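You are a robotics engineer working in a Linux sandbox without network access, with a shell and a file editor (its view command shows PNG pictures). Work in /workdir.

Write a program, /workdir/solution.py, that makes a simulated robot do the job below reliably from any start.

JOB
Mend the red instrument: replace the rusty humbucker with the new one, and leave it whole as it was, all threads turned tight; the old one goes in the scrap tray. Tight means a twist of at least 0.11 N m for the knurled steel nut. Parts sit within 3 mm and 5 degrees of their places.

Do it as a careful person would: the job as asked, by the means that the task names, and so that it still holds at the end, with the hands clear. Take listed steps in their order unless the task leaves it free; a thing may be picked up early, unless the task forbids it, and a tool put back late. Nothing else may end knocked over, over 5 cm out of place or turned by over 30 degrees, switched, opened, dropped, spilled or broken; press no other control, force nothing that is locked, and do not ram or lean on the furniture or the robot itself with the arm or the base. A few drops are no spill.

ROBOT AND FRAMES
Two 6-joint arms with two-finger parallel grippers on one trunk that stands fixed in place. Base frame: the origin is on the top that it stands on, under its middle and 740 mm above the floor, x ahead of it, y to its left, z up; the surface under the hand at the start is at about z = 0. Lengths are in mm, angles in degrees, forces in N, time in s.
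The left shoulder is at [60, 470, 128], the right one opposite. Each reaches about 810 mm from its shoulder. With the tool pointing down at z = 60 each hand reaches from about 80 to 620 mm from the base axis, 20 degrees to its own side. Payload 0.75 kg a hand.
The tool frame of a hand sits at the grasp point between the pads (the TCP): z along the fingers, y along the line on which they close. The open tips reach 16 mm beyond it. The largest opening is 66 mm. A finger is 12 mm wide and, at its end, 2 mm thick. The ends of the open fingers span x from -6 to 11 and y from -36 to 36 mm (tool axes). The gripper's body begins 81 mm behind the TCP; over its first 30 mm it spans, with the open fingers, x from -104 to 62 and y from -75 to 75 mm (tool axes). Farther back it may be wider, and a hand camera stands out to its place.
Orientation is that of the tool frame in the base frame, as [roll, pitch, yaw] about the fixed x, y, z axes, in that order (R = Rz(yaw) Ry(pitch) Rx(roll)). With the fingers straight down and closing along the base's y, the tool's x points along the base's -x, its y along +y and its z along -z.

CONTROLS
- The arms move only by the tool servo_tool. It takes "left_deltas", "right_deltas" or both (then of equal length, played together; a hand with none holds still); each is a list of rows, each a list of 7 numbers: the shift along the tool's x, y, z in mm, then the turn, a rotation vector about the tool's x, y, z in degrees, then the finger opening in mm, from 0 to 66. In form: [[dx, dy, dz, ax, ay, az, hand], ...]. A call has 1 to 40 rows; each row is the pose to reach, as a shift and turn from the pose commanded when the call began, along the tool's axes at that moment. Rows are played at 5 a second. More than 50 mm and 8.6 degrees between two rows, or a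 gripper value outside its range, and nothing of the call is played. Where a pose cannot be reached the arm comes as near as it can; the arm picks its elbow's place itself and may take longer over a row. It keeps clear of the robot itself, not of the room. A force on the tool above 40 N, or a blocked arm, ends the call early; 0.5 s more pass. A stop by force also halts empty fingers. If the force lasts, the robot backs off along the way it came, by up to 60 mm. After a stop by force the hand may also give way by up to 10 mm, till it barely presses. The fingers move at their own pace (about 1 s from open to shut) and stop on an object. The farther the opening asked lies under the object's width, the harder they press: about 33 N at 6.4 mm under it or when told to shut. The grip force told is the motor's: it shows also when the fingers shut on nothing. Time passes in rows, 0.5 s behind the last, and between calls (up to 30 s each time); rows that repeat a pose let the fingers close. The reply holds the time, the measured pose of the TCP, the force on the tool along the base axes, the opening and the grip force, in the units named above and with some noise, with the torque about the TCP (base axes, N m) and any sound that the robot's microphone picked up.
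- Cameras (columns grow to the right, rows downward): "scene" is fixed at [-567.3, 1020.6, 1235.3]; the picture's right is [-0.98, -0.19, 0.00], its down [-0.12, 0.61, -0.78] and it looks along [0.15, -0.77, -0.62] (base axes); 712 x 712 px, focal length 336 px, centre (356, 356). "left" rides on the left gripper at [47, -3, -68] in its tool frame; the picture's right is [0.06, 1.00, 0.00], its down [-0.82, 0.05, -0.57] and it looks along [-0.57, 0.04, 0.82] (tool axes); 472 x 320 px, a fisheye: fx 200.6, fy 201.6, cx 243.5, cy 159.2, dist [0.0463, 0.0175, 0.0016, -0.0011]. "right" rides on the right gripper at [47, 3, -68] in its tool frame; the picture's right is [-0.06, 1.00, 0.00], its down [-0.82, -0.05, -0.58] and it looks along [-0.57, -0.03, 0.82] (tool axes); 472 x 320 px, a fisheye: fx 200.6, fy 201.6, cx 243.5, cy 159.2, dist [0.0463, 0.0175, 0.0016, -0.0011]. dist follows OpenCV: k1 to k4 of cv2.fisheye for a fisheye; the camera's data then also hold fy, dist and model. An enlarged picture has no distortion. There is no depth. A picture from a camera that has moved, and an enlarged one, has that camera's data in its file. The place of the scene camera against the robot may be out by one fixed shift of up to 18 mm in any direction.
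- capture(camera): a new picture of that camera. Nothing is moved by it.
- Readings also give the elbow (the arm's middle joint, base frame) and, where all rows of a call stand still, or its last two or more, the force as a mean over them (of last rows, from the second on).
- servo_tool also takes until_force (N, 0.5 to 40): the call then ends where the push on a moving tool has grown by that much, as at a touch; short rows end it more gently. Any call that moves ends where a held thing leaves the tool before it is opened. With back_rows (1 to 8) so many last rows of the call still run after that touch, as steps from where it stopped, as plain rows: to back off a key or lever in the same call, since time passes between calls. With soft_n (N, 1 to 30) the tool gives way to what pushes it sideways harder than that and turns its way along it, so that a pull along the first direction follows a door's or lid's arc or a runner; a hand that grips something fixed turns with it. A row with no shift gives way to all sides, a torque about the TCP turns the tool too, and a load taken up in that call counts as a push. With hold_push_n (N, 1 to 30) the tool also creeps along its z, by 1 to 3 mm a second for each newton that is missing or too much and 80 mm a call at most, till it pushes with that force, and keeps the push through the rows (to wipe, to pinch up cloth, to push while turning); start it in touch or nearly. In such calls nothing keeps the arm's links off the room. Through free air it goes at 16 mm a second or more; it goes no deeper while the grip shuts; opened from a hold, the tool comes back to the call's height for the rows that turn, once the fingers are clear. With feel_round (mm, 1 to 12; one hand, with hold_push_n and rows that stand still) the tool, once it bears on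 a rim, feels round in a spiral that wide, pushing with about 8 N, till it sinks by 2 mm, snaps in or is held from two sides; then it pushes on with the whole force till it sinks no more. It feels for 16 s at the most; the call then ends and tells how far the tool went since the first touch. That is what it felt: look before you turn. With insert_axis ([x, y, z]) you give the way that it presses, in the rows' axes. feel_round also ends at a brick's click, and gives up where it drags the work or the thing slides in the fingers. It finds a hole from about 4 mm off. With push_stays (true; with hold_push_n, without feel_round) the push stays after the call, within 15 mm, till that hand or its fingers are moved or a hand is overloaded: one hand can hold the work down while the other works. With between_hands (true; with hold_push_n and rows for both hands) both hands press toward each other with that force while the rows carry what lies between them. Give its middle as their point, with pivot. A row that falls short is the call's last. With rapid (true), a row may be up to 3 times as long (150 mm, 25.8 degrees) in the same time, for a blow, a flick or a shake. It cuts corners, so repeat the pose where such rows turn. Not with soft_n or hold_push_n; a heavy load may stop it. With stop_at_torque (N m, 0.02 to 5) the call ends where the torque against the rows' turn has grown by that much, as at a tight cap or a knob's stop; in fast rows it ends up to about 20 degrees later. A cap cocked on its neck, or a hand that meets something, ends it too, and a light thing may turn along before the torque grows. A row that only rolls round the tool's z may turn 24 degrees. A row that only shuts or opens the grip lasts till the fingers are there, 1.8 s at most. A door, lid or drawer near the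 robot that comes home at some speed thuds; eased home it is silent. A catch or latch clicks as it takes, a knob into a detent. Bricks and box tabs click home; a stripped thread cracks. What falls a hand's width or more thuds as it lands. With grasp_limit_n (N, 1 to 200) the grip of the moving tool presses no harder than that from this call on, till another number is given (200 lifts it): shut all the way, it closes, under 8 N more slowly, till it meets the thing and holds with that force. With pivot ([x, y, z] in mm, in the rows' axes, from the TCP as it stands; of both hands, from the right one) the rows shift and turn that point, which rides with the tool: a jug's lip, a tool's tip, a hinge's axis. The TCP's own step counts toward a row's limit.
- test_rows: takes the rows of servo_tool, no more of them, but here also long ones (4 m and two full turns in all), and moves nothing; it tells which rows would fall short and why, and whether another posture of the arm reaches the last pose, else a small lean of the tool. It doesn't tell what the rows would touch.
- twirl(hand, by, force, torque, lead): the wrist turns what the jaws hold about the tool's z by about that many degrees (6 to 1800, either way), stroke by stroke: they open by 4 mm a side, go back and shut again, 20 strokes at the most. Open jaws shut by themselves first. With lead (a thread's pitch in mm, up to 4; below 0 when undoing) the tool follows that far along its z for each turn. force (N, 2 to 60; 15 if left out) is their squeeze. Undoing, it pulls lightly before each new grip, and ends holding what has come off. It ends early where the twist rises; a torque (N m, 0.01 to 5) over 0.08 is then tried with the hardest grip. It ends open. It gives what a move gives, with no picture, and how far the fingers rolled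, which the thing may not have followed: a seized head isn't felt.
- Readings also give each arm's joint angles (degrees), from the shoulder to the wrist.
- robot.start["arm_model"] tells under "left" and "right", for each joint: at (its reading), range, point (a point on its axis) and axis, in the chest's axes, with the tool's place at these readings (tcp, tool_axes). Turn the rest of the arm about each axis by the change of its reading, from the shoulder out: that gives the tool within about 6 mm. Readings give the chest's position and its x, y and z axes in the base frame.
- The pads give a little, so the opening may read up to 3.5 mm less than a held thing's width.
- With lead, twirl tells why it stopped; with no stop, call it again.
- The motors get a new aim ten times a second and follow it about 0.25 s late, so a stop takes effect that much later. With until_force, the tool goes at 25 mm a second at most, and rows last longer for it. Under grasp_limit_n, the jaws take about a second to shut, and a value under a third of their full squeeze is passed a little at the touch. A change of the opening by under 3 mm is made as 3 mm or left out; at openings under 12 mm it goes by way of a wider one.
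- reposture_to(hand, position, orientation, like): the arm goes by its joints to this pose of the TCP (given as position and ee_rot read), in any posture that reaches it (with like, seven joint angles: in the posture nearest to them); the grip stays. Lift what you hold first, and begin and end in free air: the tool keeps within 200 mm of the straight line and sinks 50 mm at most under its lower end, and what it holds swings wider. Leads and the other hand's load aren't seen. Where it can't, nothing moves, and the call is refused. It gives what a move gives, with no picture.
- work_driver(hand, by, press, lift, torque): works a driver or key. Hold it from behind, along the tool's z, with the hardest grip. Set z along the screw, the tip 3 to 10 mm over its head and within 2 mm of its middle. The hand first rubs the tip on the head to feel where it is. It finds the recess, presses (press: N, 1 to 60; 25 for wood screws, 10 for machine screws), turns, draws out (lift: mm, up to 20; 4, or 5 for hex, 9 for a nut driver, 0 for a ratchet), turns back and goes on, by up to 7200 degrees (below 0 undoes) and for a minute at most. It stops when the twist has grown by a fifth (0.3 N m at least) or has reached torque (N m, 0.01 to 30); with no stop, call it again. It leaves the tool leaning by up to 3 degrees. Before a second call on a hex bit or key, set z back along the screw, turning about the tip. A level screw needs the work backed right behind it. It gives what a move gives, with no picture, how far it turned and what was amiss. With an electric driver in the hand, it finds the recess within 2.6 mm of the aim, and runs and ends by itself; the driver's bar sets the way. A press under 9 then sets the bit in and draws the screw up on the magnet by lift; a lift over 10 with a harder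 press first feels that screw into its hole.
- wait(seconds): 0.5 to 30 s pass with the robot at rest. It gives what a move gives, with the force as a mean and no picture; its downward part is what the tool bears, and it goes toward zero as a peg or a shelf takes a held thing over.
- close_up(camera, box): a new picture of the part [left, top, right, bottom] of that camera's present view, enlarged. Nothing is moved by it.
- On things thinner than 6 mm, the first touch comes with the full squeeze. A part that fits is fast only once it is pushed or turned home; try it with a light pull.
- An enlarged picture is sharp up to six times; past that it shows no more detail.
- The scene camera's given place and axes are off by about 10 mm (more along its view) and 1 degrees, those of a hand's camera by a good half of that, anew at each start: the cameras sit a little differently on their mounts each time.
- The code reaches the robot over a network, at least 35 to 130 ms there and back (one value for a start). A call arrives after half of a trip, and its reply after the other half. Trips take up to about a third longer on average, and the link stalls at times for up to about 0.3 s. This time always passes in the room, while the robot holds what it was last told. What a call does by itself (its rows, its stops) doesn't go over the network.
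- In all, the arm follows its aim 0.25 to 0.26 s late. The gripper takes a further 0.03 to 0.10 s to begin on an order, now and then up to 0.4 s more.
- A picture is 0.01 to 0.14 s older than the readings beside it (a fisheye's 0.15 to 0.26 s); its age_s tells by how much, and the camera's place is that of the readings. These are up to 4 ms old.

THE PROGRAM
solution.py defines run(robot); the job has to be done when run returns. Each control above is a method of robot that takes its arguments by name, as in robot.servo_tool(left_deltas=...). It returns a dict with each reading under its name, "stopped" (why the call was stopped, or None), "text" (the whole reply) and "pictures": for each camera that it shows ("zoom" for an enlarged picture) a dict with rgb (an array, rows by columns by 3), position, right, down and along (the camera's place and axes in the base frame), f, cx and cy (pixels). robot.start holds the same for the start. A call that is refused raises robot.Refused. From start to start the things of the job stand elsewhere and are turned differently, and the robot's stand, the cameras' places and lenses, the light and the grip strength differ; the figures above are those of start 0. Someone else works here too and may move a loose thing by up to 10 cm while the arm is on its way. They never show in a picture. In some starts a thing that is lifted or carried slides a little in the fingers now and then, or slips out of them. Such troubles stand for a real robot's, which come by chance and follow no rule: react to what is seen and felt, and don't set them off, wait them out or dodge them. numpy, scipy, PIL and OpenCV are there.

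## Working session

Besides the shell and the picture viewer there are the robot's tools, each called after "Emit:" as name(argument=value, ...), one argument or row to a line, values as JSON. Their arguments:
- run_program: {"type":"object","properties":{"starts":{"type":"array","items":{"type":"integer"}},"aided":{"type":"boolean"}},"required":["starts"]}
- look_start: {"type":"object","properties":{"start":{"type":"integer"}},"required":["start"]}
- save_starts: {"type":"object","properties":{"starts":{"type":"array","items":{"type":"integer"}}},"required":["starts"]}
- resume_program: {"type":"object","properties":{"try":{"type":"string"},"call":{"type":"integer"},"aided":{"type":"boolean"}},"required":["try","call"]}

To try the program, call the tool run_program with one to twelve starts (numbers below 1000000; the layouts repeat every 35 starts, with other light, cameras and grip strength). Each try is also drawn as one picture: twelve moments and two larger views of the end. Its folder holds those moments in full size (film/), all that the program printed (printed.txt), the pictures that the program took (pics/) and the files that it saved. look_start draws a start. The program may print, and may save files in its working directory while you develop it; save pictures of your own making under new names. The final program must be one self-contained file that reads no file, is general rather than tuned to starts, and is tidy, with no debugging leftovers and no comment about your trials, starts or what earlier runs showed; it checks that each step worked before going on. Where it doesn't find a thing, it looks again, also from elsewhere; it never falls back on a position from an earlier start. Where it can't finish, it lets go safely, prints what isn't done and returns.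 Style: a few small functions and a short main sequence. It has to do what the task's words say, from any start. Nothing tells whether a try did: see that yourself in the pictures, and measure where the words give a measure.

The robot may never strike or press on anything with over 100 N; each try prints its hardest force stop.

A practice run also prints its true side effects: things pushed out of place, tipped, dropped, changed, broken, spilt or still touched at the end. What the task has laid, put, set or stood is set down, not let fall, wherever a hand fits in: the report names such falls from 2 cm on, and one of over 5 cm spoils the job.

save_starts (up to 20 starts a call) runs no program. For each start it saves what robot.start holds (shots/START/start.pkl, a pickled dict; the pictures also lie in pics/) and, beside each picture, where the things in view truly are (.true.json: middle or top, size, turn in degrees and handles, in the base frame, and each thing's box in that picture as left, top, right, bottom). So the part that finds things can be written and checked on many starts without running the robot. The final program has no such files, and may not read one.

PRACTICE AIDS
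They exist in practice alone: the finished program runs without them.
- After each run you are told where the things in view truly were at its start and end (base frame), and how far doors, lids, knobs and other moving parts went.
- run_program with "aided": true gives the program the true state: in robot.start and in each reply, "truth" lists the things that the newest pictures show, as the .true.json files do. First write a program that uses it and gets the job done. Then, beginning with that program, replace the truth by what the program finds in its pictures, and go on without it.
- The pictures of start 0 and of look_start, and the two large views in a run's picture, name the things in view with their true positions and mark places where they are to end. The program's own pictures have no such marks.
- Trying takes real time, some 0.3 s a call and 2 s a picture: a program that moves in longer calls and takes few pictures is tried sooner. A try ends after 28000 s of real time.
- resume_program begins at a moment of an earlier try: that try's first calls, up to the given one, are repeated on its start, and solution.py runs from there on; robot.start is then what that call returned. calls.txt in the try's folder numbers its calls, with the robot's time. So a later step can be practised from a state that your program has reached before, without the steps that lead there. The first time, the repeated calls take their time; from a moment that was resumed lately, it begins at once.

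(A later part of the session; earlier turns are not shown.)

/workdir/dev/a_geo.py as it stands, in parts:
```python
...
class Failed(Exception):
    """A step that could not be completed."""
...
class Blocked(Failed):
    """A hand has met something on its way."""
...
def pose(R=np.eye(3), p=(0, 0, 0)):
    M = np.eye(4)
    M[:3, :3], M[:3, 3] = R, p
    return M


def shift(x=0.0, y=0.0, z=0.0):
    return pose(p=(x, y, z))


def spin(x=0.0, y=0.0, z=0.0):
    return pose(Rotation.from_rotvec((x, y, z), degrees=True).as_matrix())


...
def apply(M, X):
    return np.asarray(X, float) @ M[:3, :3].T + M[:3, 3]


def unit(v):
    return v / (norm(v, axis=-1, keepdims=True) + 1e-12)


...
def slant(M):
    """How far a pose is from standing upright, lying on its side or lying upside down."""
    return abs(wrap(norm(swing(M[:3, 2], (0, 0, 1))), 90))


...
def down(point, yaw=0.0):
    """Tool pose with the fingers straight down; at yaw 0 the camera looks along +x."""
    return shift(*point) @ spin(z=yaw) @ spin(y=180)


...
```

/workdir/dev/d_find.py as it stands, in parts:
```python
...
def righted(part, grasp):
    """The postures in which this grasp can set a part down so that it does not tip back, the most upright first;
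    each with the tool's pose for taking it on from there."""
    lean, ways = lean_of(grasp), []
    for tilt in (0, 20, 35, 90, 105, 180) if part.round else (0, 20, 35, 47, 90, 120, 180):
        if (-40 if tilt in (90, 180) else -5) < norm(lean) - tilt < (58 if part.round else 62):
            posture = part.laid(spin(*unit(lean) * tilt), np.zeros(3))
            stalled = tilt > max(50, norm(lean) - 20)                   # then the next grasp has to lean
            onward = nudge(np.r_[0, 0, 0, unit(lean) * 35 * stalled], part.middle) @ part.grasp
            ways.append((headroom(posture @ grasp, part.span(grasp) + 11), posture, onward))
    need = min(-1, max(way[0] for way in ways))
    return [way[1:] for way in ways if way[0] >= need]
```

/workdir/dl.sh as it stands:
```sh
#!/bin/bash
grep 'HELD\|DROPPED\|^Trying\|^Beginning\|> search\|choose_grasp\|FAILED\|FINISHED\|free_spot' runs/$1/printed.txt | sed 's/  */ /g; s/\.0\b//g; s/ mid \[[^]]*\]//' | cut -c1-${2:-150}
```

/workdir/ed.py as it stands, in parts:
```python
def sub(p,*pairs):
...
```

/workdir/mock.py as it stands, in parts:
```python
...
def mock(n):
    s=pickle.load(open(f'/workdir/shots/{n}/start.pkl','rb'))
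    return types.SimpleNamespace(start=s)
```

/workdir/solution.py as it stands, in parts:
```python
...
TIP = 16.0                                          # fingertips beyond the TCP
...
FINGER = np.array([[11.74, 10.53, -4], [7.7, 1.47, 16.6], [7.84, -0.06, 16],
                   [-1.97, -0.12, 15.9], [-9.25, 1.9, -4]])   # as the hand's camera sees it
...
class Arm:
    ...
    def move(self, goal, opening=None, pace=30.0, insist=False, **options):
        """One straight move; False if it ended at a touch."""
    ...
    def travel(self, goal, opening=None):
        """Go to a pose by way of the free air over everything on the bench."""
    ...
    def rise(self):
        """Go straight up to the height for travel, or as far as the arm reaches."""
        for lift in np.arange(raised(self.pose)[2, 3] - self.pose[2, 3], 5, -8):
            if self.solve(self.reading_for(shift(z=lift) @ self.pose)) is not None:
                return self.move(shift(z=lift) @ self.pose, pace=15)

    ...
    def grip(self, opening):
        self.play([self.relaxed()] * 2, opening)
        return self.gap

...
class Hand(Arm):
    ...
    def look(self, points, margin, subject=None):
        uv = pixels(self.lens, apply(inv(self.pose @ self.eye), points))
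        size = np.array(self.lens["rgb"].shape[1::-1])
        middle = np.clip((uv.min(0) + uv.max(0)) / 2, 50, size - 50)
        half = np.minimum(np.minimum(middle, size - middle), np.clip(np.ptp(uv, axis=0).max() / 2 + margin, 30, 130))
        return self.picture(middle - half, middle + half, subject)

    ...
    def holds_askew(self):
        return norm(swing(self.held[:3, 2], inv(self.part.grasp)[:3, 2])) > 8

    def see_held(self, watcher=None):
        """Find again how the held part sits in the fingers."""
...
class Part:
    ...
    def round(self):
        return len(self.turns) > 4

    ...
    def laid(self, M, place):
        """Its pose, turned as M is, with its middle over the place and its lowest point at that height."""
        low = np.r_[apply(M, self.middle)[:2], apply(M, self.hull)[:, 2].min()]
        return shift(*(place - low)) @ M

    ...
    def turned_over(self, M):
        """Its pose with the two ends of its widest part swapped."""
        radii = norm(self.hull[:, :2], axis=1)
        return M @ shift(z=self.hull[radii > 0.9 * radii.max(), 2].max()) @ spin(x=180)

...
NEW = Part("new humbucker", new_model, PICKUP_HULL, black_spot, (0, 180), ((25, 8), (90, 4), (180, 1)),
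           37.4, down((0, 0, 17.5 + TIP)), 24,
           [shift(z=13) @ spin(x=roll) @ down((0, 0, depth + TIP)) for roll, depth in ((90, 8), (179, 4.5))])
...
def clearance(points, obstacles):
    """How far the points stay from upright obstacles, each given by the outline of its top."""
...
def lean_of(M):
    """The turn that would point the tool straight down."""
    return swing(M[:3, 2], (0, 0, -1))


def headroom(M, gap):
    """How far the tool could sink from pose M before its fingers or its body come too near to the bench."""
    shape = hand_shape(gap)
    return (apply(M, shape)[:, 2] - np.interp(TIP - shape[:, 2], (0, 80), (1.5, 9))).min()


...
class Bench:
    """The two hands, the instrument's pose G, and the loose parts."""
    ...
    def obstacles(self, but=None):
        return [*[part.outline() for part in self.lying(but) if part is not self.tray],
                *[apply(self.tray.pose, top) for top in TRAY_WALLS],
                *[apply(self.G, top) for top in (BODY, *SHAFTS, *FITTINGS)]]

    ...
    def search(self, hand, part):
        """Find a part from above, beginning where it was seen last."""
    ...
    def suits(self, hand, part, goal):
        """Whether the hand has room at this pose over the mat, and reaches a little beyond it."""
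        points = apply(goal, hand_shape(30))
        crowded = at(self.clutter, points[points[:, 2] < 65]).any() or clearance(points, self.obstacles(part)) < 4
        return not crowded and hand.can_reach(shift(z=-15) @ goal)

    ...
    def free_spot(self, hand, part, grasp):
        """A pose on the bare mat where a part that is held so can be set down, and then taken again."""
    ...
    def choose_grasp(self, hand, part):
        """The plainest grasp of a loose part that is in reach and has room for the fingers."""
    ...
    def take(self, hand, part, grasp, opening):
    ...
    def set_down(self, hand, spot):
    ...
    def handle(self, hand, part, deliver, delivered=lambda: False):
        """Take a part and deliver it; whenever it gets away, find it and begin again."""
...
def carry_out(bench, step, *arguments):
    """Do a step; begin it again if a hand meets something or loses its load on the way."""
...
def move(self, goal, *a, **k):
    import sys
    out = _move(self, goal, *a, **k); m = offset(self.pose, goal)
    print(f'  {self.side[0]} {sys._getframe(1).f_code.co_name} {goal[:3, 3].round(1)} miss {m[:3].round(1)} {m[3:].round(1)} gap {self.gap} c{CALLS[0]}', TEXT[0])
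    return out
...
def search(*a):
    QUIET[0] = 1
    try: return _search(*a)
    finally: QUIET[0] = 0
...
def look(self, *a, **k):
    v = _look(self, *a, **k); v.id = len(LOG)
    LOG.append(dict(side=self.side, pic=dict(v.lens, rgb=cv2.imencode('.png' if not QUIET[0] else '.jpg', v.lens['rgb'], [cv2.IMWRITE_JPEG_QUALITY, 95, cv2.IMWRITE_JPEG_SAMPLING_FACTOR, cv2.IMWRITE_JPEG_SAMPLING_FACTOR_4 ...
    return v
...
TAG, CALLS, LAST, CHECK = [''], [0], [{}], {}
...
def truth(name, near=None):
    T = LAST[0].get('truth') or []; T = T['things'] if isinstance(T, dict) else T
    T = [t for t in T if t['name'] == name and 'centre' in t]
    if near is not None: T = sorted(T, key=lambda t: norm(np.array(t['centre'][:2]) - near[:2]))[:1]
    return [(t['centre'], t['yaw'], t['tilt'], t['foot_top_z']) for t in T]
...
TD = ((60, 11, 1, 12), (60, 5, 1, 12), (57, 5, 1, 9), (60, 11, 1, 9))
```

Emit:
run_program(
  starts=[5],
  aided=true,
)

```text
start 5: the program ran to its end; ended at 233 s after 205 calls; force stops 0; side effects: none; picture: runs/079_start5/film.png
truly, at the start (base frame, mm): new humbucker middle [272.0, -349.0, 14.0], turned -124.0 degrees; scratch plate middle [349.0, 17.0, 58.0], turned -90.0 degrees; knurled steel nut middle [266.0, -33.0, 56.0], turned -90.0 degrees; dome knob middle [277.0, 65.0, 71.0], turned -90.0 degrees; dome knob middle [270.0, 15.0, 71.0], turned -90.0 degrees; rusty humbucker middle [366.0, -13.0, 50.0], turned -90.0 degrees; scrap tray top [410.0, -416.0, 4.0], turned -94.0 degrees; scrap tray middle [410.0, -416.0, 15.0], turned -94.0 degrees; leaflet middle [610.0, -142.0, 133.0], turned -93.0 degrees; folded teal t-shirt middle [324.0, -648.0, 31.0], turned -89.0 degrees; folded teal t-shirt middle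 [327.0, -644.0, 10.0], turned -91.0 degrees; bass tuner middle [202.0, 325.0, 28.0], turned -92.0 degrees
truly, at the end (base frame, mm): new humbucker middle [171.0, -333.0, 14.0], turned -56.0 degrees; scratch plate middle [349.0, 17.0, 58.0], turned -90.0 degrees; knurled steel nut middle [266.0, -33.0, 56.0], turned -90.0 degrees; dome knob middle [277.0, 65.0, 71.0], turned -90.0 degrees; dome knob middle [270.0, 15.0, 71.0], turned -90.0 degrees; rusty humbucker middle [366.0, -13.0, 50.0], turned -90.0 degrees; scrap tray top [410.0, -416.0, 4.0], turned -94.0 degrees; scrap tray middle [410.0, -416.0, 15.0], turned -94.0 degrees; bass tuner middle [202.0, 325.0, 28.0], turned -92.0 degrees; folded teal t-shirt middle [324.0, -648.0, 31.0], turned -89.0 degrees; bass tuner middle [204.0, 440.0, 28.0], turned -88.0 degrees; folded teal t-shirt middle [327.0, -644.0, 10.0], turned -91.0 degrees; bass neck middle [415.0, 566.0, 13.0], turned -90.0 degrees; bass tuner middle [201.0, 555.0, 28.0], turned -94.0 degrees
```

```bash
cd /workdir; grep -h 'ROLL\|FAILED\|Trying\|free_spot\|> search' runs/079_start5/printed.txt | cut -c1-170
```

```text
 > search scrap tray [ 428.8 -422.   -12.3   -4.9    4.9] mid [ 430. -421.    3.] true [([410.0, -416.0, 15.0], -94.0, 0, [0.0, 30.0])]
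 > search new humbucker [ 276.1 -346.     1.6 -213.8    0.3] mid [ 276. -346.   15.] true [([272.0, -349.0, 14.0], -124.0, 0, [0.0, 27.0])]
ROLL plan 60 30 headroom -2.799936927408101 [ 206.04 -351.08   30.29]
ROLL down pic 31 [ 209.8 -352.6   36.4] roll 59.1 [([180.0, -347.0, 27.0], -62.0, 63, [2.0, 52.0])]
ROLL open pic 32 [ 209.9 -352.7   36.4] roll 59.0 [([169.0, -331.0, 14.0], -56.0, 0, [0.0, 27.0])]
ROLL back pic 33 [ 228.4 -383.6   35.6] roll 58.8 [([169.0, -331.0, 14.0], -56.0, 0, [0.0, 27.0])]
 > search new humbucker [ 200.1 -325.6    2.4   31.7    4.3] mid [ 199. -325.   15.] true [([169.0, -331.0, 14.0], -56.0, 0, [0.0, 27.0])]
ROLL plan 60 30 headroom -5.657114430302816 [ 204.85 -350.14   29.35]
ROLL down pic 41 [ 211.  -352.1   38. ] roll 60.0 [([183.0, -347.0, 29.0], -61.0, 63, [5.0, 54.0])]
ROLL open pic 42 [ 210.8 -352.4   37.8] roll 60.0 [([172.0, -333.0, 14.0], -56.0, 0, [0.0, 27.0])]
ROLL back pic 43 [ 230.1 -383.6   38.6] roll 59.8 [([172.0, -333.0, 14.0], -56.0, 0, [0.0, 27.0])]
 > search new humbucker [ 203.5 -327.6    2.4   31.7    4.3] mid [ 203. -327.   15.] true [([172.0, -333.0, 14.0], -56.0, 0, [0.0, 27.0])]
ROLL plan 57 30 headroom -3.7313355363918603 [ 203.64 -347.31   28.3 ]
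ROLL down pic 51 [ 211.3 -349.3   32.5] roll 57.0 [([185.0, -347.0, 25.0], -60.0, 60, [0.0, 50.0])]
ROLL open pic 52 [ 211.2 -348.3   33.3] roll 57.2 [([180.0, -341.0, 22.0], -57.0, 39, [-1.0, 44.0])]
ROLL back pic 53 [ 229.5 -378.1   33.4] roll 57.4 [([173.0, -331.0, 14.0], -57.0, 0, [0.0, 27.0])]
 > search new humbucker [ 203.9 -325.4    3.    31.2    4.2] mid [ 203. -325.   16.] true [([173.0, -331.0, 14.0], -57.0, 0, [0.0, 27.0])]
ROLL plan 60 30 headroom -6.140638990300239 [ 204.67 -348.48   28.46]
ROLL down pic 61 [ 209.6 -350.7   38.2] roll 60.2 [([181.0, -347.0, 31.0], -62.0, 63, [6.0, 55.0])]
ROLL open pic 62 [ 209.8 -350.6   38.2] roll 60.2 [([171.0, -333.0, 14.0], -56.0, 0, [0.0, 27.0])]
ROLL back pic 63 [ 228.9 -380.8   38.4] roll 60.3 [([171.0, -333.0, 14.0], -56.0, 0, [0.0, 27.0])]
 > search new humbucker [ 202.1 -327.6    2.4   31.8    4.3] mid [ 201. -327.   15.] true [([171.0, -333.0, 14.0], -56.0, 0, [0.0, 27.0])]
```

```bash
cd /workdir; grep -n '==\|> fix\|closed_model\|> search\|ROLL plan' runs/079_start5/printed.txt | cut -c1-170 | head -40; echo; grep -n '==\|> fix\|> search\|ROLL plan' runs/078_start5/printed.txt | cut -c1-170 | head -22
```

```text
1:== cameras call 0
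16:== find call 24
19:   fit closed_model #[4, 5] share 0.96 ev 15.2 d [ 6.69  0.45 -2.52] [-0.2   1.68  0.17]
20: > fix True [-6.76 -0.43  2.32  0.2  -1.68 -0.17]
23:   fit closed_model #[6, 7] share 0.94 ev 8.7 d [-0.37 -0.45  2.51] [-0.26 -0.14  0.14]
24: > fix True [-6.4   0.03 -0.19  0.46 -1.54 -0.31]
28:   fit closed_model #[8, 9] share 0.99 ev 14.3 d [ 1.26  1.77 -1.63] [-0.45  0.21 -0.18]
29: > fix True [-7.66 -1.76  1.42  0.91 -1.74 -0.14]
30:== supplies call 41
36:   fit closed_model #[10, 11] share 0.91 ev 10.2 d [-10.43  -3.97  -1.87] [ 3.18  2.99 -1.73]
37: > fix True [10.2   4.4   2.17 -3.18 -2.99  1.73]
42: > fix False [10.2   4.4   2.17 -3.18 -2.99  1.73]
45:   fit closed_model #[20, 21] share 0.91 ev 12.2 d [ 2.28 -1.65  0.93] [-0.11 -0.04 -0.01]
46: > fix True [ 7.92  6.05  1.25 -3.06 -2.96  1.74]
65: > search scrap tray [ 428.8 -422.   -12.3   -4.9    4.9] mid [ 430. -421.    3.] true [([410.0, -416.0, 15.0], -94.0, 0, [0.0, 30.0])]
68:   fit closed_model #[24, 25] share 0.92 ev 10.4 d [-2.32  2.69 -0.44] [ 0.23 -0.13  0.03]
69: > fix True [10.24  3.36  1.69 -3.29 -2.82  1.72]
106: > search new humbucker [ 276.1 -346.     1.6 -213.8    0.3] mid [ 276. -346.   15.] true [([272.0, -349.0, 14.0], -124.0, 0, [0.0, 27.0])]
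107:== drop call 74
121:ROLL plan 60 30 headroom -2.799936927408101 [ 206.04 -351.08   30.29]
136:   fit closed_model #[34, 35] share 0.63 ev 6.3 d [11.91 -1.93  4.92] [-0.35 -4.54 -2.91]
137:   fit closed_model #[34, 35] share 0.61 ev 5.7 d [14.14 -2.3   4.53] [-0.29 -4.52 -2.59]
138: > fix False [10.24  3.36  1.69 -3.29 -2.82  1.72]
173: > search new humbucker [ 200.1 -325.6    2.4   31.7    4.3] mid [ 199. -325.   15.] true [([169.0, -331.0, 14.0], -56.0, 0, [0.0, 27.0])]
186:ROLL plan 60 30 headroom -5.657114430302816 [ 204.85 -350.14   29.35]
199:   fit closed_model #[44, 45] share 0.62 ev 6.0 d [12.39 -3.22  4.99] [-0.34 -4.54 -2.82]
200:   fit closed_model #[44, 45] share 0.61 ev 5.7 d [13.74 -3.51  4.61] [-0.29 -4.54 -2.62]
201: > fix False [10.24  3.36  1.69 -3.29 -2.82  1.72]
239: > search new humbucker [ 203.5 -327.6    2.4   31.7    4.3] mid [ 203. -327.   15.] true [([172.0, -333.0, 14.0], -56.0, 0, [0.0, 27.0])]
254:ROLL plan 57 30 headroom -3.7313355363918603 [ 203.64 -347.31   28.3 ]
267:   fit closed_model #[54, 55] share 0.61 ev 5.8 d [13.67 -1.95  5.39] [-0.29 -4.41 -2.61]
268:   fit closed_model #[54, 55] share 0.62 ev 6.1 d [15.2  -1.76  4.87] [-0.2  -4.41 -2.4 ]
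269: > fix False [10.24  3.36  1.69 -3.29 -2.82  1.72]
304: > search new humbucker [ 203.9 -325.4    3.    31.2    4.2] mid [ 203. -325.   16.] true [([173.0, -331.0, 14.0], -57.0, 0, [0.0, 27.0])]
317:ROLL plan 60 30 headroom -6.140638990300239 [ 204.67 -348.48   28.46]
330:   fit closed_model #[64, 65] share 0.64 ev 6.9 d [13.32 -2.84  5.31] [-0.4  -4.47 -2.78]
331:   fit closed_model #[64, 65] share 0.62 ev 6.2 d [15.06 -3.01  4.92] [-0.34 -4.46 -2.54]
332: > fix False [10.24  3.36  1.69 -3.29 -2.82  1.72]
373: > search new humbucker [ 202.1 -327.6    2.4   31.8    4.3] mid [ 201. -327.   15.] true [([171.0, -333.0, 14.0], -56.0, 0, [0.0, 27.0])]

1:== cameras call 0
16:== find call 24
20: > fix True [-6.7  -0.56  2.3   0.25 -1.62 -0.15]
24: > fix True [-6.63  0.22 -0.16  0.54 -1.59 -0.26]
29: > fix True [-7.42 -1.61  1.35  0.94 -1.71 -0.11]
30:== supplies call 41
37: > fix True [ 9.01  4.11  1.86 -3.13 -2.96  1.5 ]
39: > search scrap tray [ 417.4 -415.4   -3.9   86.6    0.7] mid [ 418. -415.   11.] true [([410.0, -416.0, 15.0], -94.0, 0, [0.0, 30.0])]
42: > fix True [ 9.05  3.75  2.01 -3.31 -2.88  1.45]
79: > search new humbucker [ 274.7 -345.8    2.4 -214.1    0.3] mid [ 275. -346.   15.] true [([272.0, -349.0, 14.0], -124.0, 0, [0.0, 27.0])]
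80:== drop call 62
94:ROLL plan 60 180 headroom -0.3089462267637195 [ 199.34 -322.87   32.92]
109: > fix False [ 9.05  3.75  2.01 -3.31 -2.88  1.45]
144: > search new humbucker [ 202.4 -358.4    0.9 -178.5    0.8] mid [ 202. -358.   14.] true [([206.0, -358.0, 14.0], 93.0, 0, [0.0, 27.0])]
159:ROLL plan 60 180 headroom -1.2531301426482848 [ 199.72 -322.52   33.07]
174: > fix False [ 9.05  3.75  2.01 -3.31 -2.88  1.45]
215: > search new humbucker [ 202.  -359.5    0.9 -178.5    0.8] mid [ 202. -359.   14.] true [([206.0, -358.0, 14.0], -87.0, 0, [0.0, 27.0])]
230:ROLL plan 66 180 headroom -14.40044078693159 [ 199.68 -322.22   30.58]
245: > fix False [ 9.05  3.75  2.01 -3.31 -2.88  1.45]
286: > search new humbucker [ 203.5 -357.8    0.7 -178.7    0.8] mid [ 203. -358.   14.] true [([207.0, -356.0, 14.0], 93.0, 0, [0.0, 27.0])]
306:ROLL plan 75 180 headroom -36.17125687318624 [ 200.09 -320.56   26.71]
321: > fix False [ 9.05  3.75  2.01 -3.31 -2.88  1.45]
```

```bash
cd /workdir; cat > e1.py <<'E'
from ed import sub
sub('c_model',("((90, 8), (179, 4.5))","((90, 8), (179, 0))"))
sub('d_find',("(0, 20, 35, 47, 90, 120, 180)","(0, 20, 35, 47, 90, 123, 180)"))
E
PYTHONPATH=. python3 e1.py; cat > q32.py <<'E'
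exec(open('/workdir/mock.py').read())
for depth in (4.5,2,0,-1):
    g=shift(z=13) @ spin(x=179) @ down((0, 0, depth + TIP))
    print(depth,[(t,round(headroom(NEW.laid(spin(*unit(lean_of(g))*t),np.zeros(3))@g,48),1)) for t in (118,120,122,123,125,127)])
E
python3 q32.py | sed 's/np.float64//g'
cat > tdrop3.py <<'E'
def t_drop(bench, n, seed, budget):
    rng = np.random.default_rng(seed)
    part, hand = bench.new, bench.right
    def held():
        hand.rise()
        if hand.holds_askew(): raise Blocked('askew')
        hand.see_held()
        print('HELD at call', CALLS[0], truth('new humbucker'))
    for i in range(n):
        for _ in range(4):
            LIMIT[0] = CALLS[0] + budget
            carry_out(bench, lambda b: b.handle(hand, part, held))
            LIMIT[0] = CALLS[0] + budget
            for _ in range(200):
                place = down((rng.uniform(170, 260), rng.uniform(-330, -180), rng.uniform(75, 120)), rng.uniform(-180, 180)) @ spin(x=rng.choice([-1, 1]) * rng.uniform(45, 65))
                c = (place @ hand.held)[:3, 3]
                if clearance(np.array([[*c[:2], 0]]), bench.obstacles()) > 40 and c[0] > 140 and bench.suits(hand, part, place): break
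            hand.travel(place)
            try: hand.grip(66)
            except Lost: pass
            part.pose = hand.pose @ hand.held; hand.part = None
            hand.move(hand.pose @ shift(z=-30))
            bench.search(hand, part)
            if slant(part.pose) < 20 and abs(part.pose[2, 2]) < 0.5: break
        else: continue
        bench.take(hand, part, *bench.choose_grasp(hand, part))
        hand.held = part.turned_over(hand.held)
        try: bench.set_down(hand, bench.free_spot(hand, part, inv(hand.held)))
        except Lost: pass
        bench.search(hand, part)
        print('DROPPED at call', CALLS[0])
    LIMIT[0] = CALLS[0] + budget
    carry_out(bench, lambda b: b.handle(hand, part, held))
LIMIT = [1e9]
_cg = Bench.choose_grasp
def cg(self, *a):
    if CALLS[0] > LIMIT[0]: raise Failed('enough')
    return _cg(self, *a)
Bench.choose_grasp = cg
_rel = Bench.release
def rel(self, hand):
    if hand.part:
        hand.look(apply(hand.pose, FINGER), 80); print('HELD? before release', hand.pose[:3, 3].round(), truth('new humbucker'))
    return _rel(self, hand)
Bench.release = rel
_steps = steps
def steps():
    s = _steps()
    return s[:3] + [('drop', t_drop, *TD)]
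E
grep -n -A4 'def slant' dev/a_geo.py; ./build.sh; cat tdrop3.py >> solution.py; echo "TD = (1, 1, 400)" >> solution.py
```

```text
4.5 [(118, (-2.5)), (120, (1.5)), (122, (2.1)), (123, (2.5)), (125, (3.1)), (127, (3.8))]
2 [(118, (-3.7)), (120, (0.2)), (122, (0.8)), (123, (1.1)), (125, (1.7)), (127, (2.2))]
0 [(118, (-4.7)), (120, (-0.8)), (122, (-0.3)), (123, (-0.0)), (125, (0.5)), (127, (1.0))]
-1 [(118, (-5.2)), (120, (-1.3)), (122, (-0.8)), (123, (-0.6)), (125, (-0.1)), (127, (0.4))]
83:def slant(M):
84-    """How far a pose is from standing upright, lying on its side or lying upside down."""
85-    return abs(wrap(norm(swing(M[:3, 2], (0, 0, 1))), 90))
86-
87-
```

```bash
cd /workdir; sed -i 's/((90, 8), (179, 0))/((90, 8), (179, 2))/' dev/c_model.py; sed -i 's/90, 123, 180)/90, 122, 180)/' dev/d_find.py; ./build.sh; cat tdrop3.py >> solution.py; echo "TD = (1, 1, 400)" >> solution.py
```

```text
(no output)
```

Emit:
run_program(
  starts=[0,3],
  aided=true,
)

```text
start 0: the program ran to its end; ended at 417 s after 648 calls; force stops 0; side effects: none; picture: runs/080_start0/film.png
truly, at the start (base frame, mm): new humbucker middle [169.0, -265.0, 14.0], turned 145.0 degrees; scratch plate middle [349.0, 17.0, 58.0], turned -90.0 degrees; knurled steel nut middle [277.0, 65.0, 56.0], turned -90.0 degrees; dome knob middle [277.0, 65.0, 71.0], turned -90.0 degrees; rusty humbucker middle [366.0, -13.0, 50.0], turned -90.0 degrees; scrap tray top [319.0, -349.0, 4.0], turned -81.0 degrees; bass neck middle [415.0, 566.0, 13.0], turned -90.0 degrees; scrap tray middle [319.0, -349.0, 15.0], turned -81.0 degrees; bass tuner middle [204.0, 440.0, 28.0], turned -88.0 degrees; bass tuner middle [201.0, 555.0, 28.0], turned -94.0 degrees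; bass tuner middle [202.0, 325.0, 28.0], turned -92.0 degrees; folded teal t-shirt middle [324.0, -648.0, 31.0], turned -89.0 degrees; folded teal t-shirt middle [327.0, -644.0, 10.0], turned -91.0 degrees; bass tuner middle [204.0, 670.0, 28.0], turned -87.0 degrees; leaflet middle [606.0, 757.0, 133.0], turned -90.0 degrees; leaflet middle [616.0, -102.0, 133.0], turned -93.0 degrees
truly, at the end (base frame, mm): new humbucker middle [200.0, -350.0, 14.0], turned 92.0 degrees; scratch plate middle [349.0, 17.0, 58.0], turned -90.0 degrees; knurled steel nut middle [277.0, 65.0, 56.0], turned -90.0 degrees; dome knob middle [277.0, 65.0, 71.0], turned -90.0 degrees; rusty humbucker middle [366.0, -13.0, 50.0], turned -90.0 degrees; scrap tray top [320.0, -348.0, 4.0], turned -82.0 degrees; scrap tray middle [320.0, -348.0, 15.0], turned -82.0 degrees; bass tuner middle [202.0, 325.0, 28.0], turned -92.0 degrees; bass tuner middle [204.0, 440.0, 28.0], turned -88.0 degrees; folded teal t-shirt middle [327.0, -644.0, 10.0], turned -91.0 degrees; folded teal t-shirt middle [324.0, -648.0, 31.0], turned -89.0 degrees; bass neck middle [415.0, 566.0, 13.0], turned -90.0 degrees; bass tuner middle [201.0, 555.0, 28.0], turned -94.0 degrees

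start 3: the program ran to its end; ended at 336 s after 352 calls; force stops 0; side effects: new humbucker is still touched; picture: runs/080_start3/film.png
truly, at the start (base frame, mm): new humbucker middle [237.0, -276.0, 14.0], turned 84.0 degrees; scratch plate middle [349.0, 17.0, 58.0], turned -90.0 degrees; knurled steel nut middle [277.0, 65.0, 56.0], turned -90.0 degrees; knurled steel nut middle [270.0, 15.0, 56.0], turned -90.0 degrees; knurled steel nut middle [266.0, -33.0, 56.0], turned -90.0 degrees; dome knob middle [277.0, 65.0, 71.0], turned -90.0 degrees; dome knob middle [270.0, 15.0, 71.0], turned -90.0 degrees; rusty humbucker middle [366.0, -13.0, 50.0], turned -90.0 degrees; scrap tray top [375.0, -360.0, 4.0], turned -89.0 degrees; scrap tray middle [375.0, -360.0, 15.0], turned -89.0 degrees; leaflet middle [620.0, -174.0, 133.0], turned -87.0 degrees; bass tuner middle [202.0, 325.0, 28.0], turned -92.0 degrees
truly, at the end (base frame, mm): new humbucker middle [257.0, -343.0, 114.0], turned -89.0 degrees; scratch plate middle [349.0, 17.0, 58.0], turned -90.0 degrees; knurled steel nut middle [266.0, -33.0, 56.0], turned -90.0 degrees; dome knob middle [277.0, 65.0, 71.0], turned -90.0 degrees; dome knob middle [270.0, 15.0, 71.0], turned -90.0 degrees; rusty humbucker middle [366.0, -13.0, 50.0], turned -90.0 degrees; scrap tray top [375.0, -360.0, 4.0], turned -89.0 degrees; scrap tray middle [375.0, -360.0, 15.0], turned -89.0 degrees; bass tuner middle [202.0, 325.0, 28.0], turned -92.0 degrees; bass tuner middle [204.0, 440.0, 28.0], turned -88.0 degrees; folded teal t-shirt middle [324.0, -648.0, 31.0], turned -89.0 degrees; folded teal t-shirt middle [327.0, -644.0, 10.0], turned -91.0 degrees; bass neck middle [415.0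, 566.0, 13.0], turned -90.0 degrees; bass tuner middle [201.0, 555.0, 28.0], turned -94.0 degrees; leaflet middle [620.0, -174.0, 133.0], turned -87.0 degrees
```

```bash
cd /workdir; for s in 0 3; do echo "-- $s"; ./dl.sh 080_start$s 150 | tail -n +3; done
```

```text
-- 0
 > choose_grasp [ 164.9 -268.6 -2.1 53.6 0.6] [ 0. 0. 0. -0. -0. 0.] 49.4
HELD at call 92 [([168, -263, 115], 144, 0, [102, 129])]
 > search new humbucker [ 211.4 -296.9 17.7 -245.7 86.3] true [([229, -292, 19], -179, 90, [0, 38])]
 > choose_grasp [ 211.4 -296.9 17.7 -65.7 86.3] [ 0. -24. -20.5 90. -0. 0. ] 37.4
 > free_spot [ 204. -424.5 11.3 -1.5 35. ]
HELD? before release [ 204. -410. 27.] [([217, -426, 21], 92, 145, [-1, 43])]
 > search new humbucker [ 201.8 -420. 16.6 -180.7 177.3] true []
DROPPED at call 179
 > choose_grasp [ 201.8 -420. 16.6 -180.7 177.3] [ 0. -0.31 -38.5 179. 0. -0. ] 49.4
 > free_spot [ 196. -354. 26. -181.2 180. ]
HELD? before release [ 196. -353. 29.] [([201, -349, 14], 91, 180, [0, 27])]
 > choose_grasp [ 195.2 -354. 25.4 -180.8 178.4] [ -0. -0.31 -38.5 179. 0. -0. ] 49.4
 > free_spot [ 196. -354. 26. -181.2 180. ]
HELD? before release [ 196. -355. 29.] [([201, -351, 14], 92, 180, [0, 27])]
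 > choose_grasp [ 195.7 -355.5 24. -179.9 177.6] [ -0. -0.31 -38.5 179. -0. 0. ] 49.4
 > free_spot [ 196. -354. 26. -181.2 180. ]
HELD? before release [ 195. -354. 30.] [([199, -350, 14], 92, 180, [0, 27])]
 > choose_grasp [ 193.8 -354. 24.3 -180.3 177.8] [ 0. -0.31 -38.5 179. 0. 0. ] 49.4
 > free_spot [ 196. -354. 26. -181.2 180. ]
HELD? before release [ 195. -355. 29.] [([200, -351, 14], 91, 180, [0, 27])]
 > choose_grasp [ 194.8 -355.2 24.8 -180.8 178.6] [ 0. -0.31 -38.5 179. 0. -0. ] 49.4
 > free_spot [ 196. -354. 26. -181.2 180. ]
HELD? before release [ 195. -354. 29.] [([200, -350, 14], 92, 179, [0, 28])]
FAILED drop enough || 2.05 times; it has an f, cx and cy of its own ['run', 'carry_out', 't_drop', 'carry_out', '<lambda>', 'handle', 'pick_up', 'cg']
-- 3
 > choose_grasp [ 235.3 -277.4 2.2 -7.2 1.3] [-15.36 0. -0.44 0. -15. 0. ] 49.4
 > free_spot [ 224. -346. 0. -0.8 0. ]
HELD? before release [ 210. -346. 34.] [([227, -346, 14], 89, 0, [0, 27])]
 > choose_grasp [ 226.5 -346.8 2.8 -0.3 0.6] [ 0. 0. 0. -0. -0. -0.] 49.4
HELD at call 121 [([226, -344, 117], 90, 1, [103, 131])]
 > search new humbucker [ 207.8 -299.7 19.8 -124.1 91.3] true [([223, -297, 19], -176, 90, [0, 38])]
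 > choose_grasp [ 207.8 -299.7 19.8 55.9 91.3] [ 0. -24. -20.5 90. 0. 0. ] 37.4
 > free_spot [ 200.1 -426.5 11. -0.7 35. ]
HELD? before release [ 209. -411. 43.] [([207, -430, 26], 68, 148, [-2, 54])]
 > search new humbucker [ 208.1 -413.1 30.4 -199.4 178.3] true []
DROPPED at call 212
 > choose_grasp [ 208.1 -413.1 30.4 -199.4 178.3] [ 0. -0.31 -38.5 179. -0. -0. ] 49.4
 > free_spot [ 223.9 -357. 29.9 -180.8 122. ]
Trying again: the new humbucker is not where it was
 > search new humbucker [ 253.4 -363.4 25.8 -17.2 178.3] true [([259, -358, 14], 73, 180, [0, 27])]
 > choose_grasp [ 253.4 -363.4 25.8 -197.2 178.3] [ -0. -0.31 -38.5 179. 0. 0. ] 49.4
 > free_spot [ 223.9 -357. 29.9 -180.8 122. ]
HELD? before release [ 224. -360. 31.] [([241, -352, 23], 89, 125, [-1, 46])]
 > choose_grasp [ 224.8 -373.9 20.3 53.5 89.2] [ 0. -24. -20.5 90. -0. 0. ] 37.4
 > free_spot [ 241.9 -331.5 10.9 -0.8 35. ]
HELD? before release [ 243. -345. 35.] [([258, -329, 22], -91, 37, [-1, 44])]
Trying again: the new humbucker does not lie as it was set down
 > search new humbucker [ 241.3 -339.2 -1.6 -0.2 1.4] true [([258, -342, 14], -90, 0, [0, 27])]
 > choose_grasp [ 241.3 -339.2 -1.6 -0.2 1.4] [ 0. -0. 0. -0. 0. -0.] 49.4
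HELD at call 352 [([257, -343, 114], -89, 1, [100, 128])]
FINISHED
```

```bash
cd /workdir; sed -i 's/else (0, 20, 35, 47, 90, 122, 180):/else (0, 20, 35, 47, 122):/; s/if tilt in (90, 180) else -5)/if tilt in (90, 180) else -15)/' dev/d_find.py; sed -n '/^def righted/,$p' dev/d_find.py; ./build.sh; cat tdrop3.py >> solution.py; echo "TD = (1, 1, 400)" >> solution.py
```

```text
def righted(part, grasp):
    """The postures in which this grasp can set a part down so that it does not tip back, the most upright first;
    each with the tool's pose for taking it on from there."""
    lean, ways = lean_of(grasp), []
    for tilt in (0, 20, 35, 90, 105, 180) if part.round else (0, 20, 35, 47, 122):
        if (-40 if tilt in (90, 180) else -15) < norm(lean) - tilt < (58 if part.round else 62):
            posture = part.laid(spin(*unit(lean) * tilt), np.zeros(3))
            stalled = tilt > max(50, norm(lean) - 20)                   # then the next grasp has to lean
            onward = nudge(np.r_[0, 0, 0, unit(lean) * 35 * stalled], part.middle) @ part.grasp
            ways.append((headroom(posture @ grasp, part.span(grasp) + 11), posture, onward))
    need = min(-1, max(way[0] for way in ways))
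    return [way[1:] for way in ways if way[0] >= need]
```

Emit:
run_program(
  starts=[0,9,21],
  aided=true,
)

```text
start 0: the program ran to its end; ended at 508 s after 718 calls; force stops 0; side effects: none; picture: runs/081_start0/film.png
truly, at the start (base frame, mm): new humbucker middle [169.0, -265.0, 14.0], turned 145.0 degrees; scratch plate middle [349.0, 17.0, 58.0], turned -90.0 degrees; knurled steel nut middle [277.0, 65.0, 56.0], turned -90.0 degrees; dome knob middle [277.0, 65.0, 71.0], turned -90.0 degrees; rusty humbucker middle [366.0, -13.0, 50.0], turned -90.0 degrees; scrap tray top [319.0, -349.0, 4.0], turned -81.0 degrees; bass neck middle [415.0, 566.0, 13.0], turned -90.0 degrees; scrap tray middle [319.0, -349.0, 15.0], turned -81.0 degrees; bass tuner middle [204.0, 440.0, 28.0], turned -88.0 degrees; bass tuner middle [201.0, 555.0, 28.0], turned -94.0 degrees; bass tuner middle [202.0, 325.0, 28.0], turned -92.0 degrees; folded teal t-shirt middle [324.0, -648.0, 31.0], turned -89.0 degrees; folded teal t-shirt middle [327.0, -644.0, 10.0], turned -91.0 degrees; bass tuner middle [204.0, 670.0, 28.0], turned -87.0 degrees; leaflet middle [606.0, 757.0, 133.0], turned -90.0 degrees; leaflet middle [616.0, -102.0, 133.0], turned -93.0 degrees
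truly, at the end (base frame, mm): new humbucker middle [122.0, -273.0, 14.0], turned 141.0 degrees; scratch plate middle [349.0, 17.0, 58.0], turned -90.0 degrees; knurled steel nut middle [277.0, 65.0, 56.0], turned -90.0 degrees; knurled steel nut middle [270.0, 15.0, 56.0], turned -90.0 degrees; knurled steel nut middle [266.0, -33.0, 56.0], turned -90.0 degrees; dome knob middle [277.0, 65.0, 71.0], turned -90.0 degrees; dome knob middle [270.0, 15.0, 71.0], turned -90.0 degrees; rusty humbucker middle [366.0, -13.0, 50.0], turned -90.0 degrees; scrap tray top [341.0, -360.0, 4.0], turned -77.0 degrees; bass tuner middle [202.0, 325.0, 28.0], turned -92.0 degrees; scrap tray middle [341.0, -360.0, 15.0], turned -77.0 degrees; bass tuner middle [204.0, 440.0, 28.0], turned -88.0 degrees; bass neck middle [415.0, 566.0, 13.0], turned -90.0 degrees; bass tuner middle [201.0, 555.0, 28.0], turned -94.0 degrees; folded teal t-shirt middle [324.0, -648.0, 31.0], turned -89.0 degrees; folded teal t-shirt middle [327.0, -644.0, 10.0], turned -91.0 degrees

start 9: the program ran to its end; ended at 290 s after 389 calls; force stops 0; side effects: new humbucker is still touched; picture: runs/081_start9/film.png
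truly, at the start (base frame, mm): new humbucker middle [193.0, -332.0, 14.0], turned -2.0 degrees; scratch plate middle [349.0, 17.0, 58.0], turned -90.0 degrees; knurled steel nut middle [277.0, 65.0, 56.0], turned -90.0 degrees; knurled steel nut middle [270.0, 15.0, 56.0], turned -90.0 degrees; knurled steel nut middle [266.0, -33.0, 56.0], turned -90.0 degrees; dome knob middle [277.0, 65.0, 71.0], turned -90.0 degrees; dome knob middle [270.0, 15.0, 71.0], turned -90.0 degrees; rusty humbucker middle [366.0, -13.0, 50.0], turned -90.0 degrees; scrap tray top [357.0, -387.0, 4.0], turned -83.0 degrees; bass neck middle [415.0, 566.0, 13.0], turned -90.0 degrees; scrap tray middle [357.0, -387.0, 15.0], turned -83.0 degrees; bass tuner middle [204.0, 440.0, 28.0], turned -88.0 degrees; bass tuner middle [201.0, 555.0, 28.0], turned -94.0 degrees; bass tuner middle [202.0, 325.0, 28.0], turned -92.0 degrees; folded teal t-shirt middle [324.0, -648.0, 31.0], turned -89.0 degrees; folded teal t-shirt middle [327.0, -644.0, 10.0], turned -91.0 degrees
truly, at the end (base frame, mm): new humbucker middle [172.0, -206.0, 116.0], turned -88.0 degrees; scratch plate middle [349.0, 17.0, 58.0], turned -90.0 degrees; knurled steel nut middle [277.0, 65.0, 56.0], turned -90.0 degrees; knurled steel nut middle [270.0, 15.0, 56.0], turned -90.0 degrees; knurled steel nut middle [266.0, -33.0, 56.0], turned -90.0 degrees; dome knob middle [277.0, 65.0, 71.0], turned -90.0 degrees; dome knob middle [270.0, 15.0, 71.0], turned -90.0 degrees; rusty humbucker middle [366.0, -13.0, 50.0], turned -90.0 degrees; bass tuner middle [202.0, 325.0, 28.0], turned -92.0 degrees; scrap tray middle [357.0, -387.0, 15.0], turned -83.0 degrees; bass tuner middle [204.0, 440.0, 28.0], turned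 -88.0 degrees; bass neck middle [415.0, 566.0, 13.0], turned -90.0 degrees; bass tuner middle [201.0, 555.0, 28.0], turned -94.0 degrees; leaflet middle [610.0, -165.0, 133.0], turned -95.0 degrees

start 21: the program ran to its end; ended at 462 s after 437 calls; force stops 0; side effects: new humbucker is still touched; picture: runs/081_start21/film.png
truly, at the start (base frame, mm): new humbucker middle [256.0, -347.0, 14.0], turned -135.0 degrees; scratch plate middle [349.0, 17.0, 58.0], turned -90.0 degrees; knurled steel nut middle [277.0, 65.0, 56.0], turned -90.0 degrees; knurled steel nut middle [266.0, -33.0, 56.0], turned -90.0 degrees; dome knob middle [277.0, 65.0, 71.0], turned -90.0 degrees; dome knob middle [270.0, 15.0, 71.0], turned -90.0 degrees; rusty humbucker middle [366.0, -13.0, 50.0], turned -90.0 degrees; scrap tray top [518.0, -422.0, 4.0], turned -81.0 degrees; bass tuner middle [204.0, 440.0, 28.0], turned -88.0 degrees; bass neck middle [415.0, 566.0, 13.0], turned -90.0 degrees; bass tuner middle [201.0, 555.0, 28.0], turned -94.0 degrees; bass tuner middle [202.0, 325.0, 28.0], turned -92.0 degrees; bass tuner middle [204.0, 670.0, 28.0], turned -87.0 degrees; leaflet middle [609.0, -71.0, 133.0], turned -91.0 degrees; scrap tray middle [518.0, -422.0, 15.0], turned -81.0 degrees
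truly, at the end (base frame, mm): new humbucker middle [235.0, -357.0, 115.0], turned -43.0 degrees; scratch plate middle [349.0, 17.0, 58.0], turned -90.0 degrees; knurled steel nut middle [277.0, 65.0, 56.0], turned -90.0 degrees; dome knob middle [277.0, 65.0, 71.0], turned -90.0 degrees; rusty humbucker middle [366.0, -13.0, 50.0], turned -90.0 degrees; scrap tray top [518.0, -422.0, 4.0], turned -81.0 degrees; bass tuner middle [202.0, 325.0, 28.0], turned -92.0 degrees; bass tuner middle [204.0, 440.0, 28.0], turned -88.0 degrees; scrap tray middle [518.0, -422.0, 15.0], turned -81.0 degrees; folded teal t-shirt middle [324.0, -648.0, 31.0], turned -89.0 degrees; folded teal t-shirt middle [327.0, -644.0, 10.0], turned -91.0 degrees; bass neck middle [415.0, 566.0, 13.0], turned -90.0 degrees; bass tuner middle [201.0, 555.0, 28.0], turned -94.0 degrees
```

```bash
cd /workdir; for s in 0 9 21; do echo "-- $s"; ./dl.sh 081_start$s 130 | tail -n +3 | grep -v choose_grasp; done
```

```text
-- 0
HELD at call 91 [([168, -266, 114], 144, 1, [100, 128])]
 > search new humbucker [ 209.8 -298.4 17.3 -241.3 89.1] true [([228, -292, 19], -179, 90, [0, 38])]
 > free_spot [ 196.8 -348.5 15.5 0.5 47. ]
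HELD? before release [ 198. -338. 34.] [([208, -351, 22], 88, 132, [-1, 46])]
 > search new humbucker [ 194.9 -341.2 18.1 -2.2 177.3] true []
DROPPED at call 268
 > free_spot [ 161.8 -207. 29.9 -181.2 122. ]
HELD? before release [ 164. -211. 25.] [([159, -182, 23], 91, 120, [-1, 46])]
 > free_spot [ 155.6 -310.9 10.9 48.8 35. ]
HELD? before release [ 169. -320. 46.] [([153, -299, 39], -39, 33, [18, 61])]
Trying again: the new humbucker does not lie as it was set down
 > search new humbucker [ 149.4 -302.8 19.1 -197.5 90.3] true [([146, -292, 19], -39, 90, [0, 38])]
 > free_spot [ 155.6 -310.9 10.9 48.8 35. ]
HELD? before release [ 167. -320. 49.] [([152, -298, 43], -39, 32, [21, 65])]
Trying again: the new humbucker does not lie as it was set down
 > search new humbucker [ 131.4 -279.1 15.8 -130.1 176.1] true [([122, -273, 14], 141, 180, [0, 27])]
 > free_spot [ 161.8 -207. 29.9 -181.2 122. ]
Trying again: the right hand fell short of its goal
Trying again: the right hand fell short of its goal
Trying again: the right hand fell short of its goal
 > search new humbucker [ 118.7 -276.7 26.2 -130. 178.9] true [([122, -273, 14], 141, 180, [0, 27])]
FAILED drop enough || 2.12 times; it has an f, cx and cy of its own ['run', 'carry_out', 't_drop', 'carry_out', '<lambda>', 'handl
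-- 9
HELD at call 71 [([197, -330, 117], -1, 1, [103, 132])]
 > search new humbucker [ 241. -281.1 17. 8.3 89.4] true [([239, -272, 19], 78, 90, [0, 38])]
 > free_spot [ 238. -440.8 15.7 -2.6 35. ]
HELD? before release [ 227. -429. 38.] [([235, -455, 23], -89, 147, [-1, 47])]
 > search new humbucker [ 241.8 -433.7 27.7 -175.9 177.5] true []
DROPPED at call 164
 > free_spot [ 168.1 -199. 29.9 -179.5 122. ]
Trying again: the new humbucker slipped out of the fingers
 > search new humbucker [ 164.4 -113. 13.4 -74.8 90. ] true [([165, -130, 19], 90, 90, [0, 38])]
 > free_spot [ 244.1 -311.5 10.9 0.5 35. ]
Trying again: the right hand fell short of its goal
 > free_spot [ 168.1 -199.5 11. 0.5 35. ]
HELD? before release [ 166. -207. 32.] [([174, -193, 21], -90, 36, [-1, 44])]
HELD at call 389 [([172, -206, 116], -88, 1, [103, 130])]
FINISHED
-- 21
HELD at call 71 [([258, -345, 117], -135, 1, [103, 131])]
 > search new humbucker [ 196.8 -297.9 6.1 -249.3 3.7] true [([199, -312, 14], 20, 0, [0, 27])]
HELD at call 98 [([198, -314, 115], 20, 0, [101, 128])]
 > search new humbucker [ 167.4 -193.5 19.6 -151.2 91.1] true [([181, -201, 19], -34, 90, [0, 38])]
 > free_spot [ 229.6 -326.9 19.8 -93.9 35. ]
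HELD? before release [ 248. -320. 44.] [([229, -330, 31], 175, 147, [-4, 65])]
 > search new humbucker [ 241.8 -338.1 25.1 -101.9 178.4] true []
DROPPED at call 272
 > free_spot [ 226.1 -353. 29.9 -179.2 122. ]
HELD? before release [ 230. -357. 39.] [([229, -354, 23], 86, 126, [-1, 46])]
Trying again: the new humbucker does not lie as it was set down
 > search new humbucker [ 233.7 -318.8 34.6 -1.8 177.7] true [([230, -335, 14], 87, 180, [0, 27])]
 > free_spot [ 256.8 -423.9 29.9 -79.2 122. ]
HELD? before release [ 263. -425. 40.] [([249, -436, 23], -172, 122, [-1, 46])]
 > free_spot [ 231.8 -346.7 10.9 50.8 35. ]
HELD? before release [ 243. -352. 39.] [([228, -350, 21], -44, 33, [-1, 43])]
HELD at call 437 [([235, -357, 115], -43, 0, [101, 128])]
FINISHED
```

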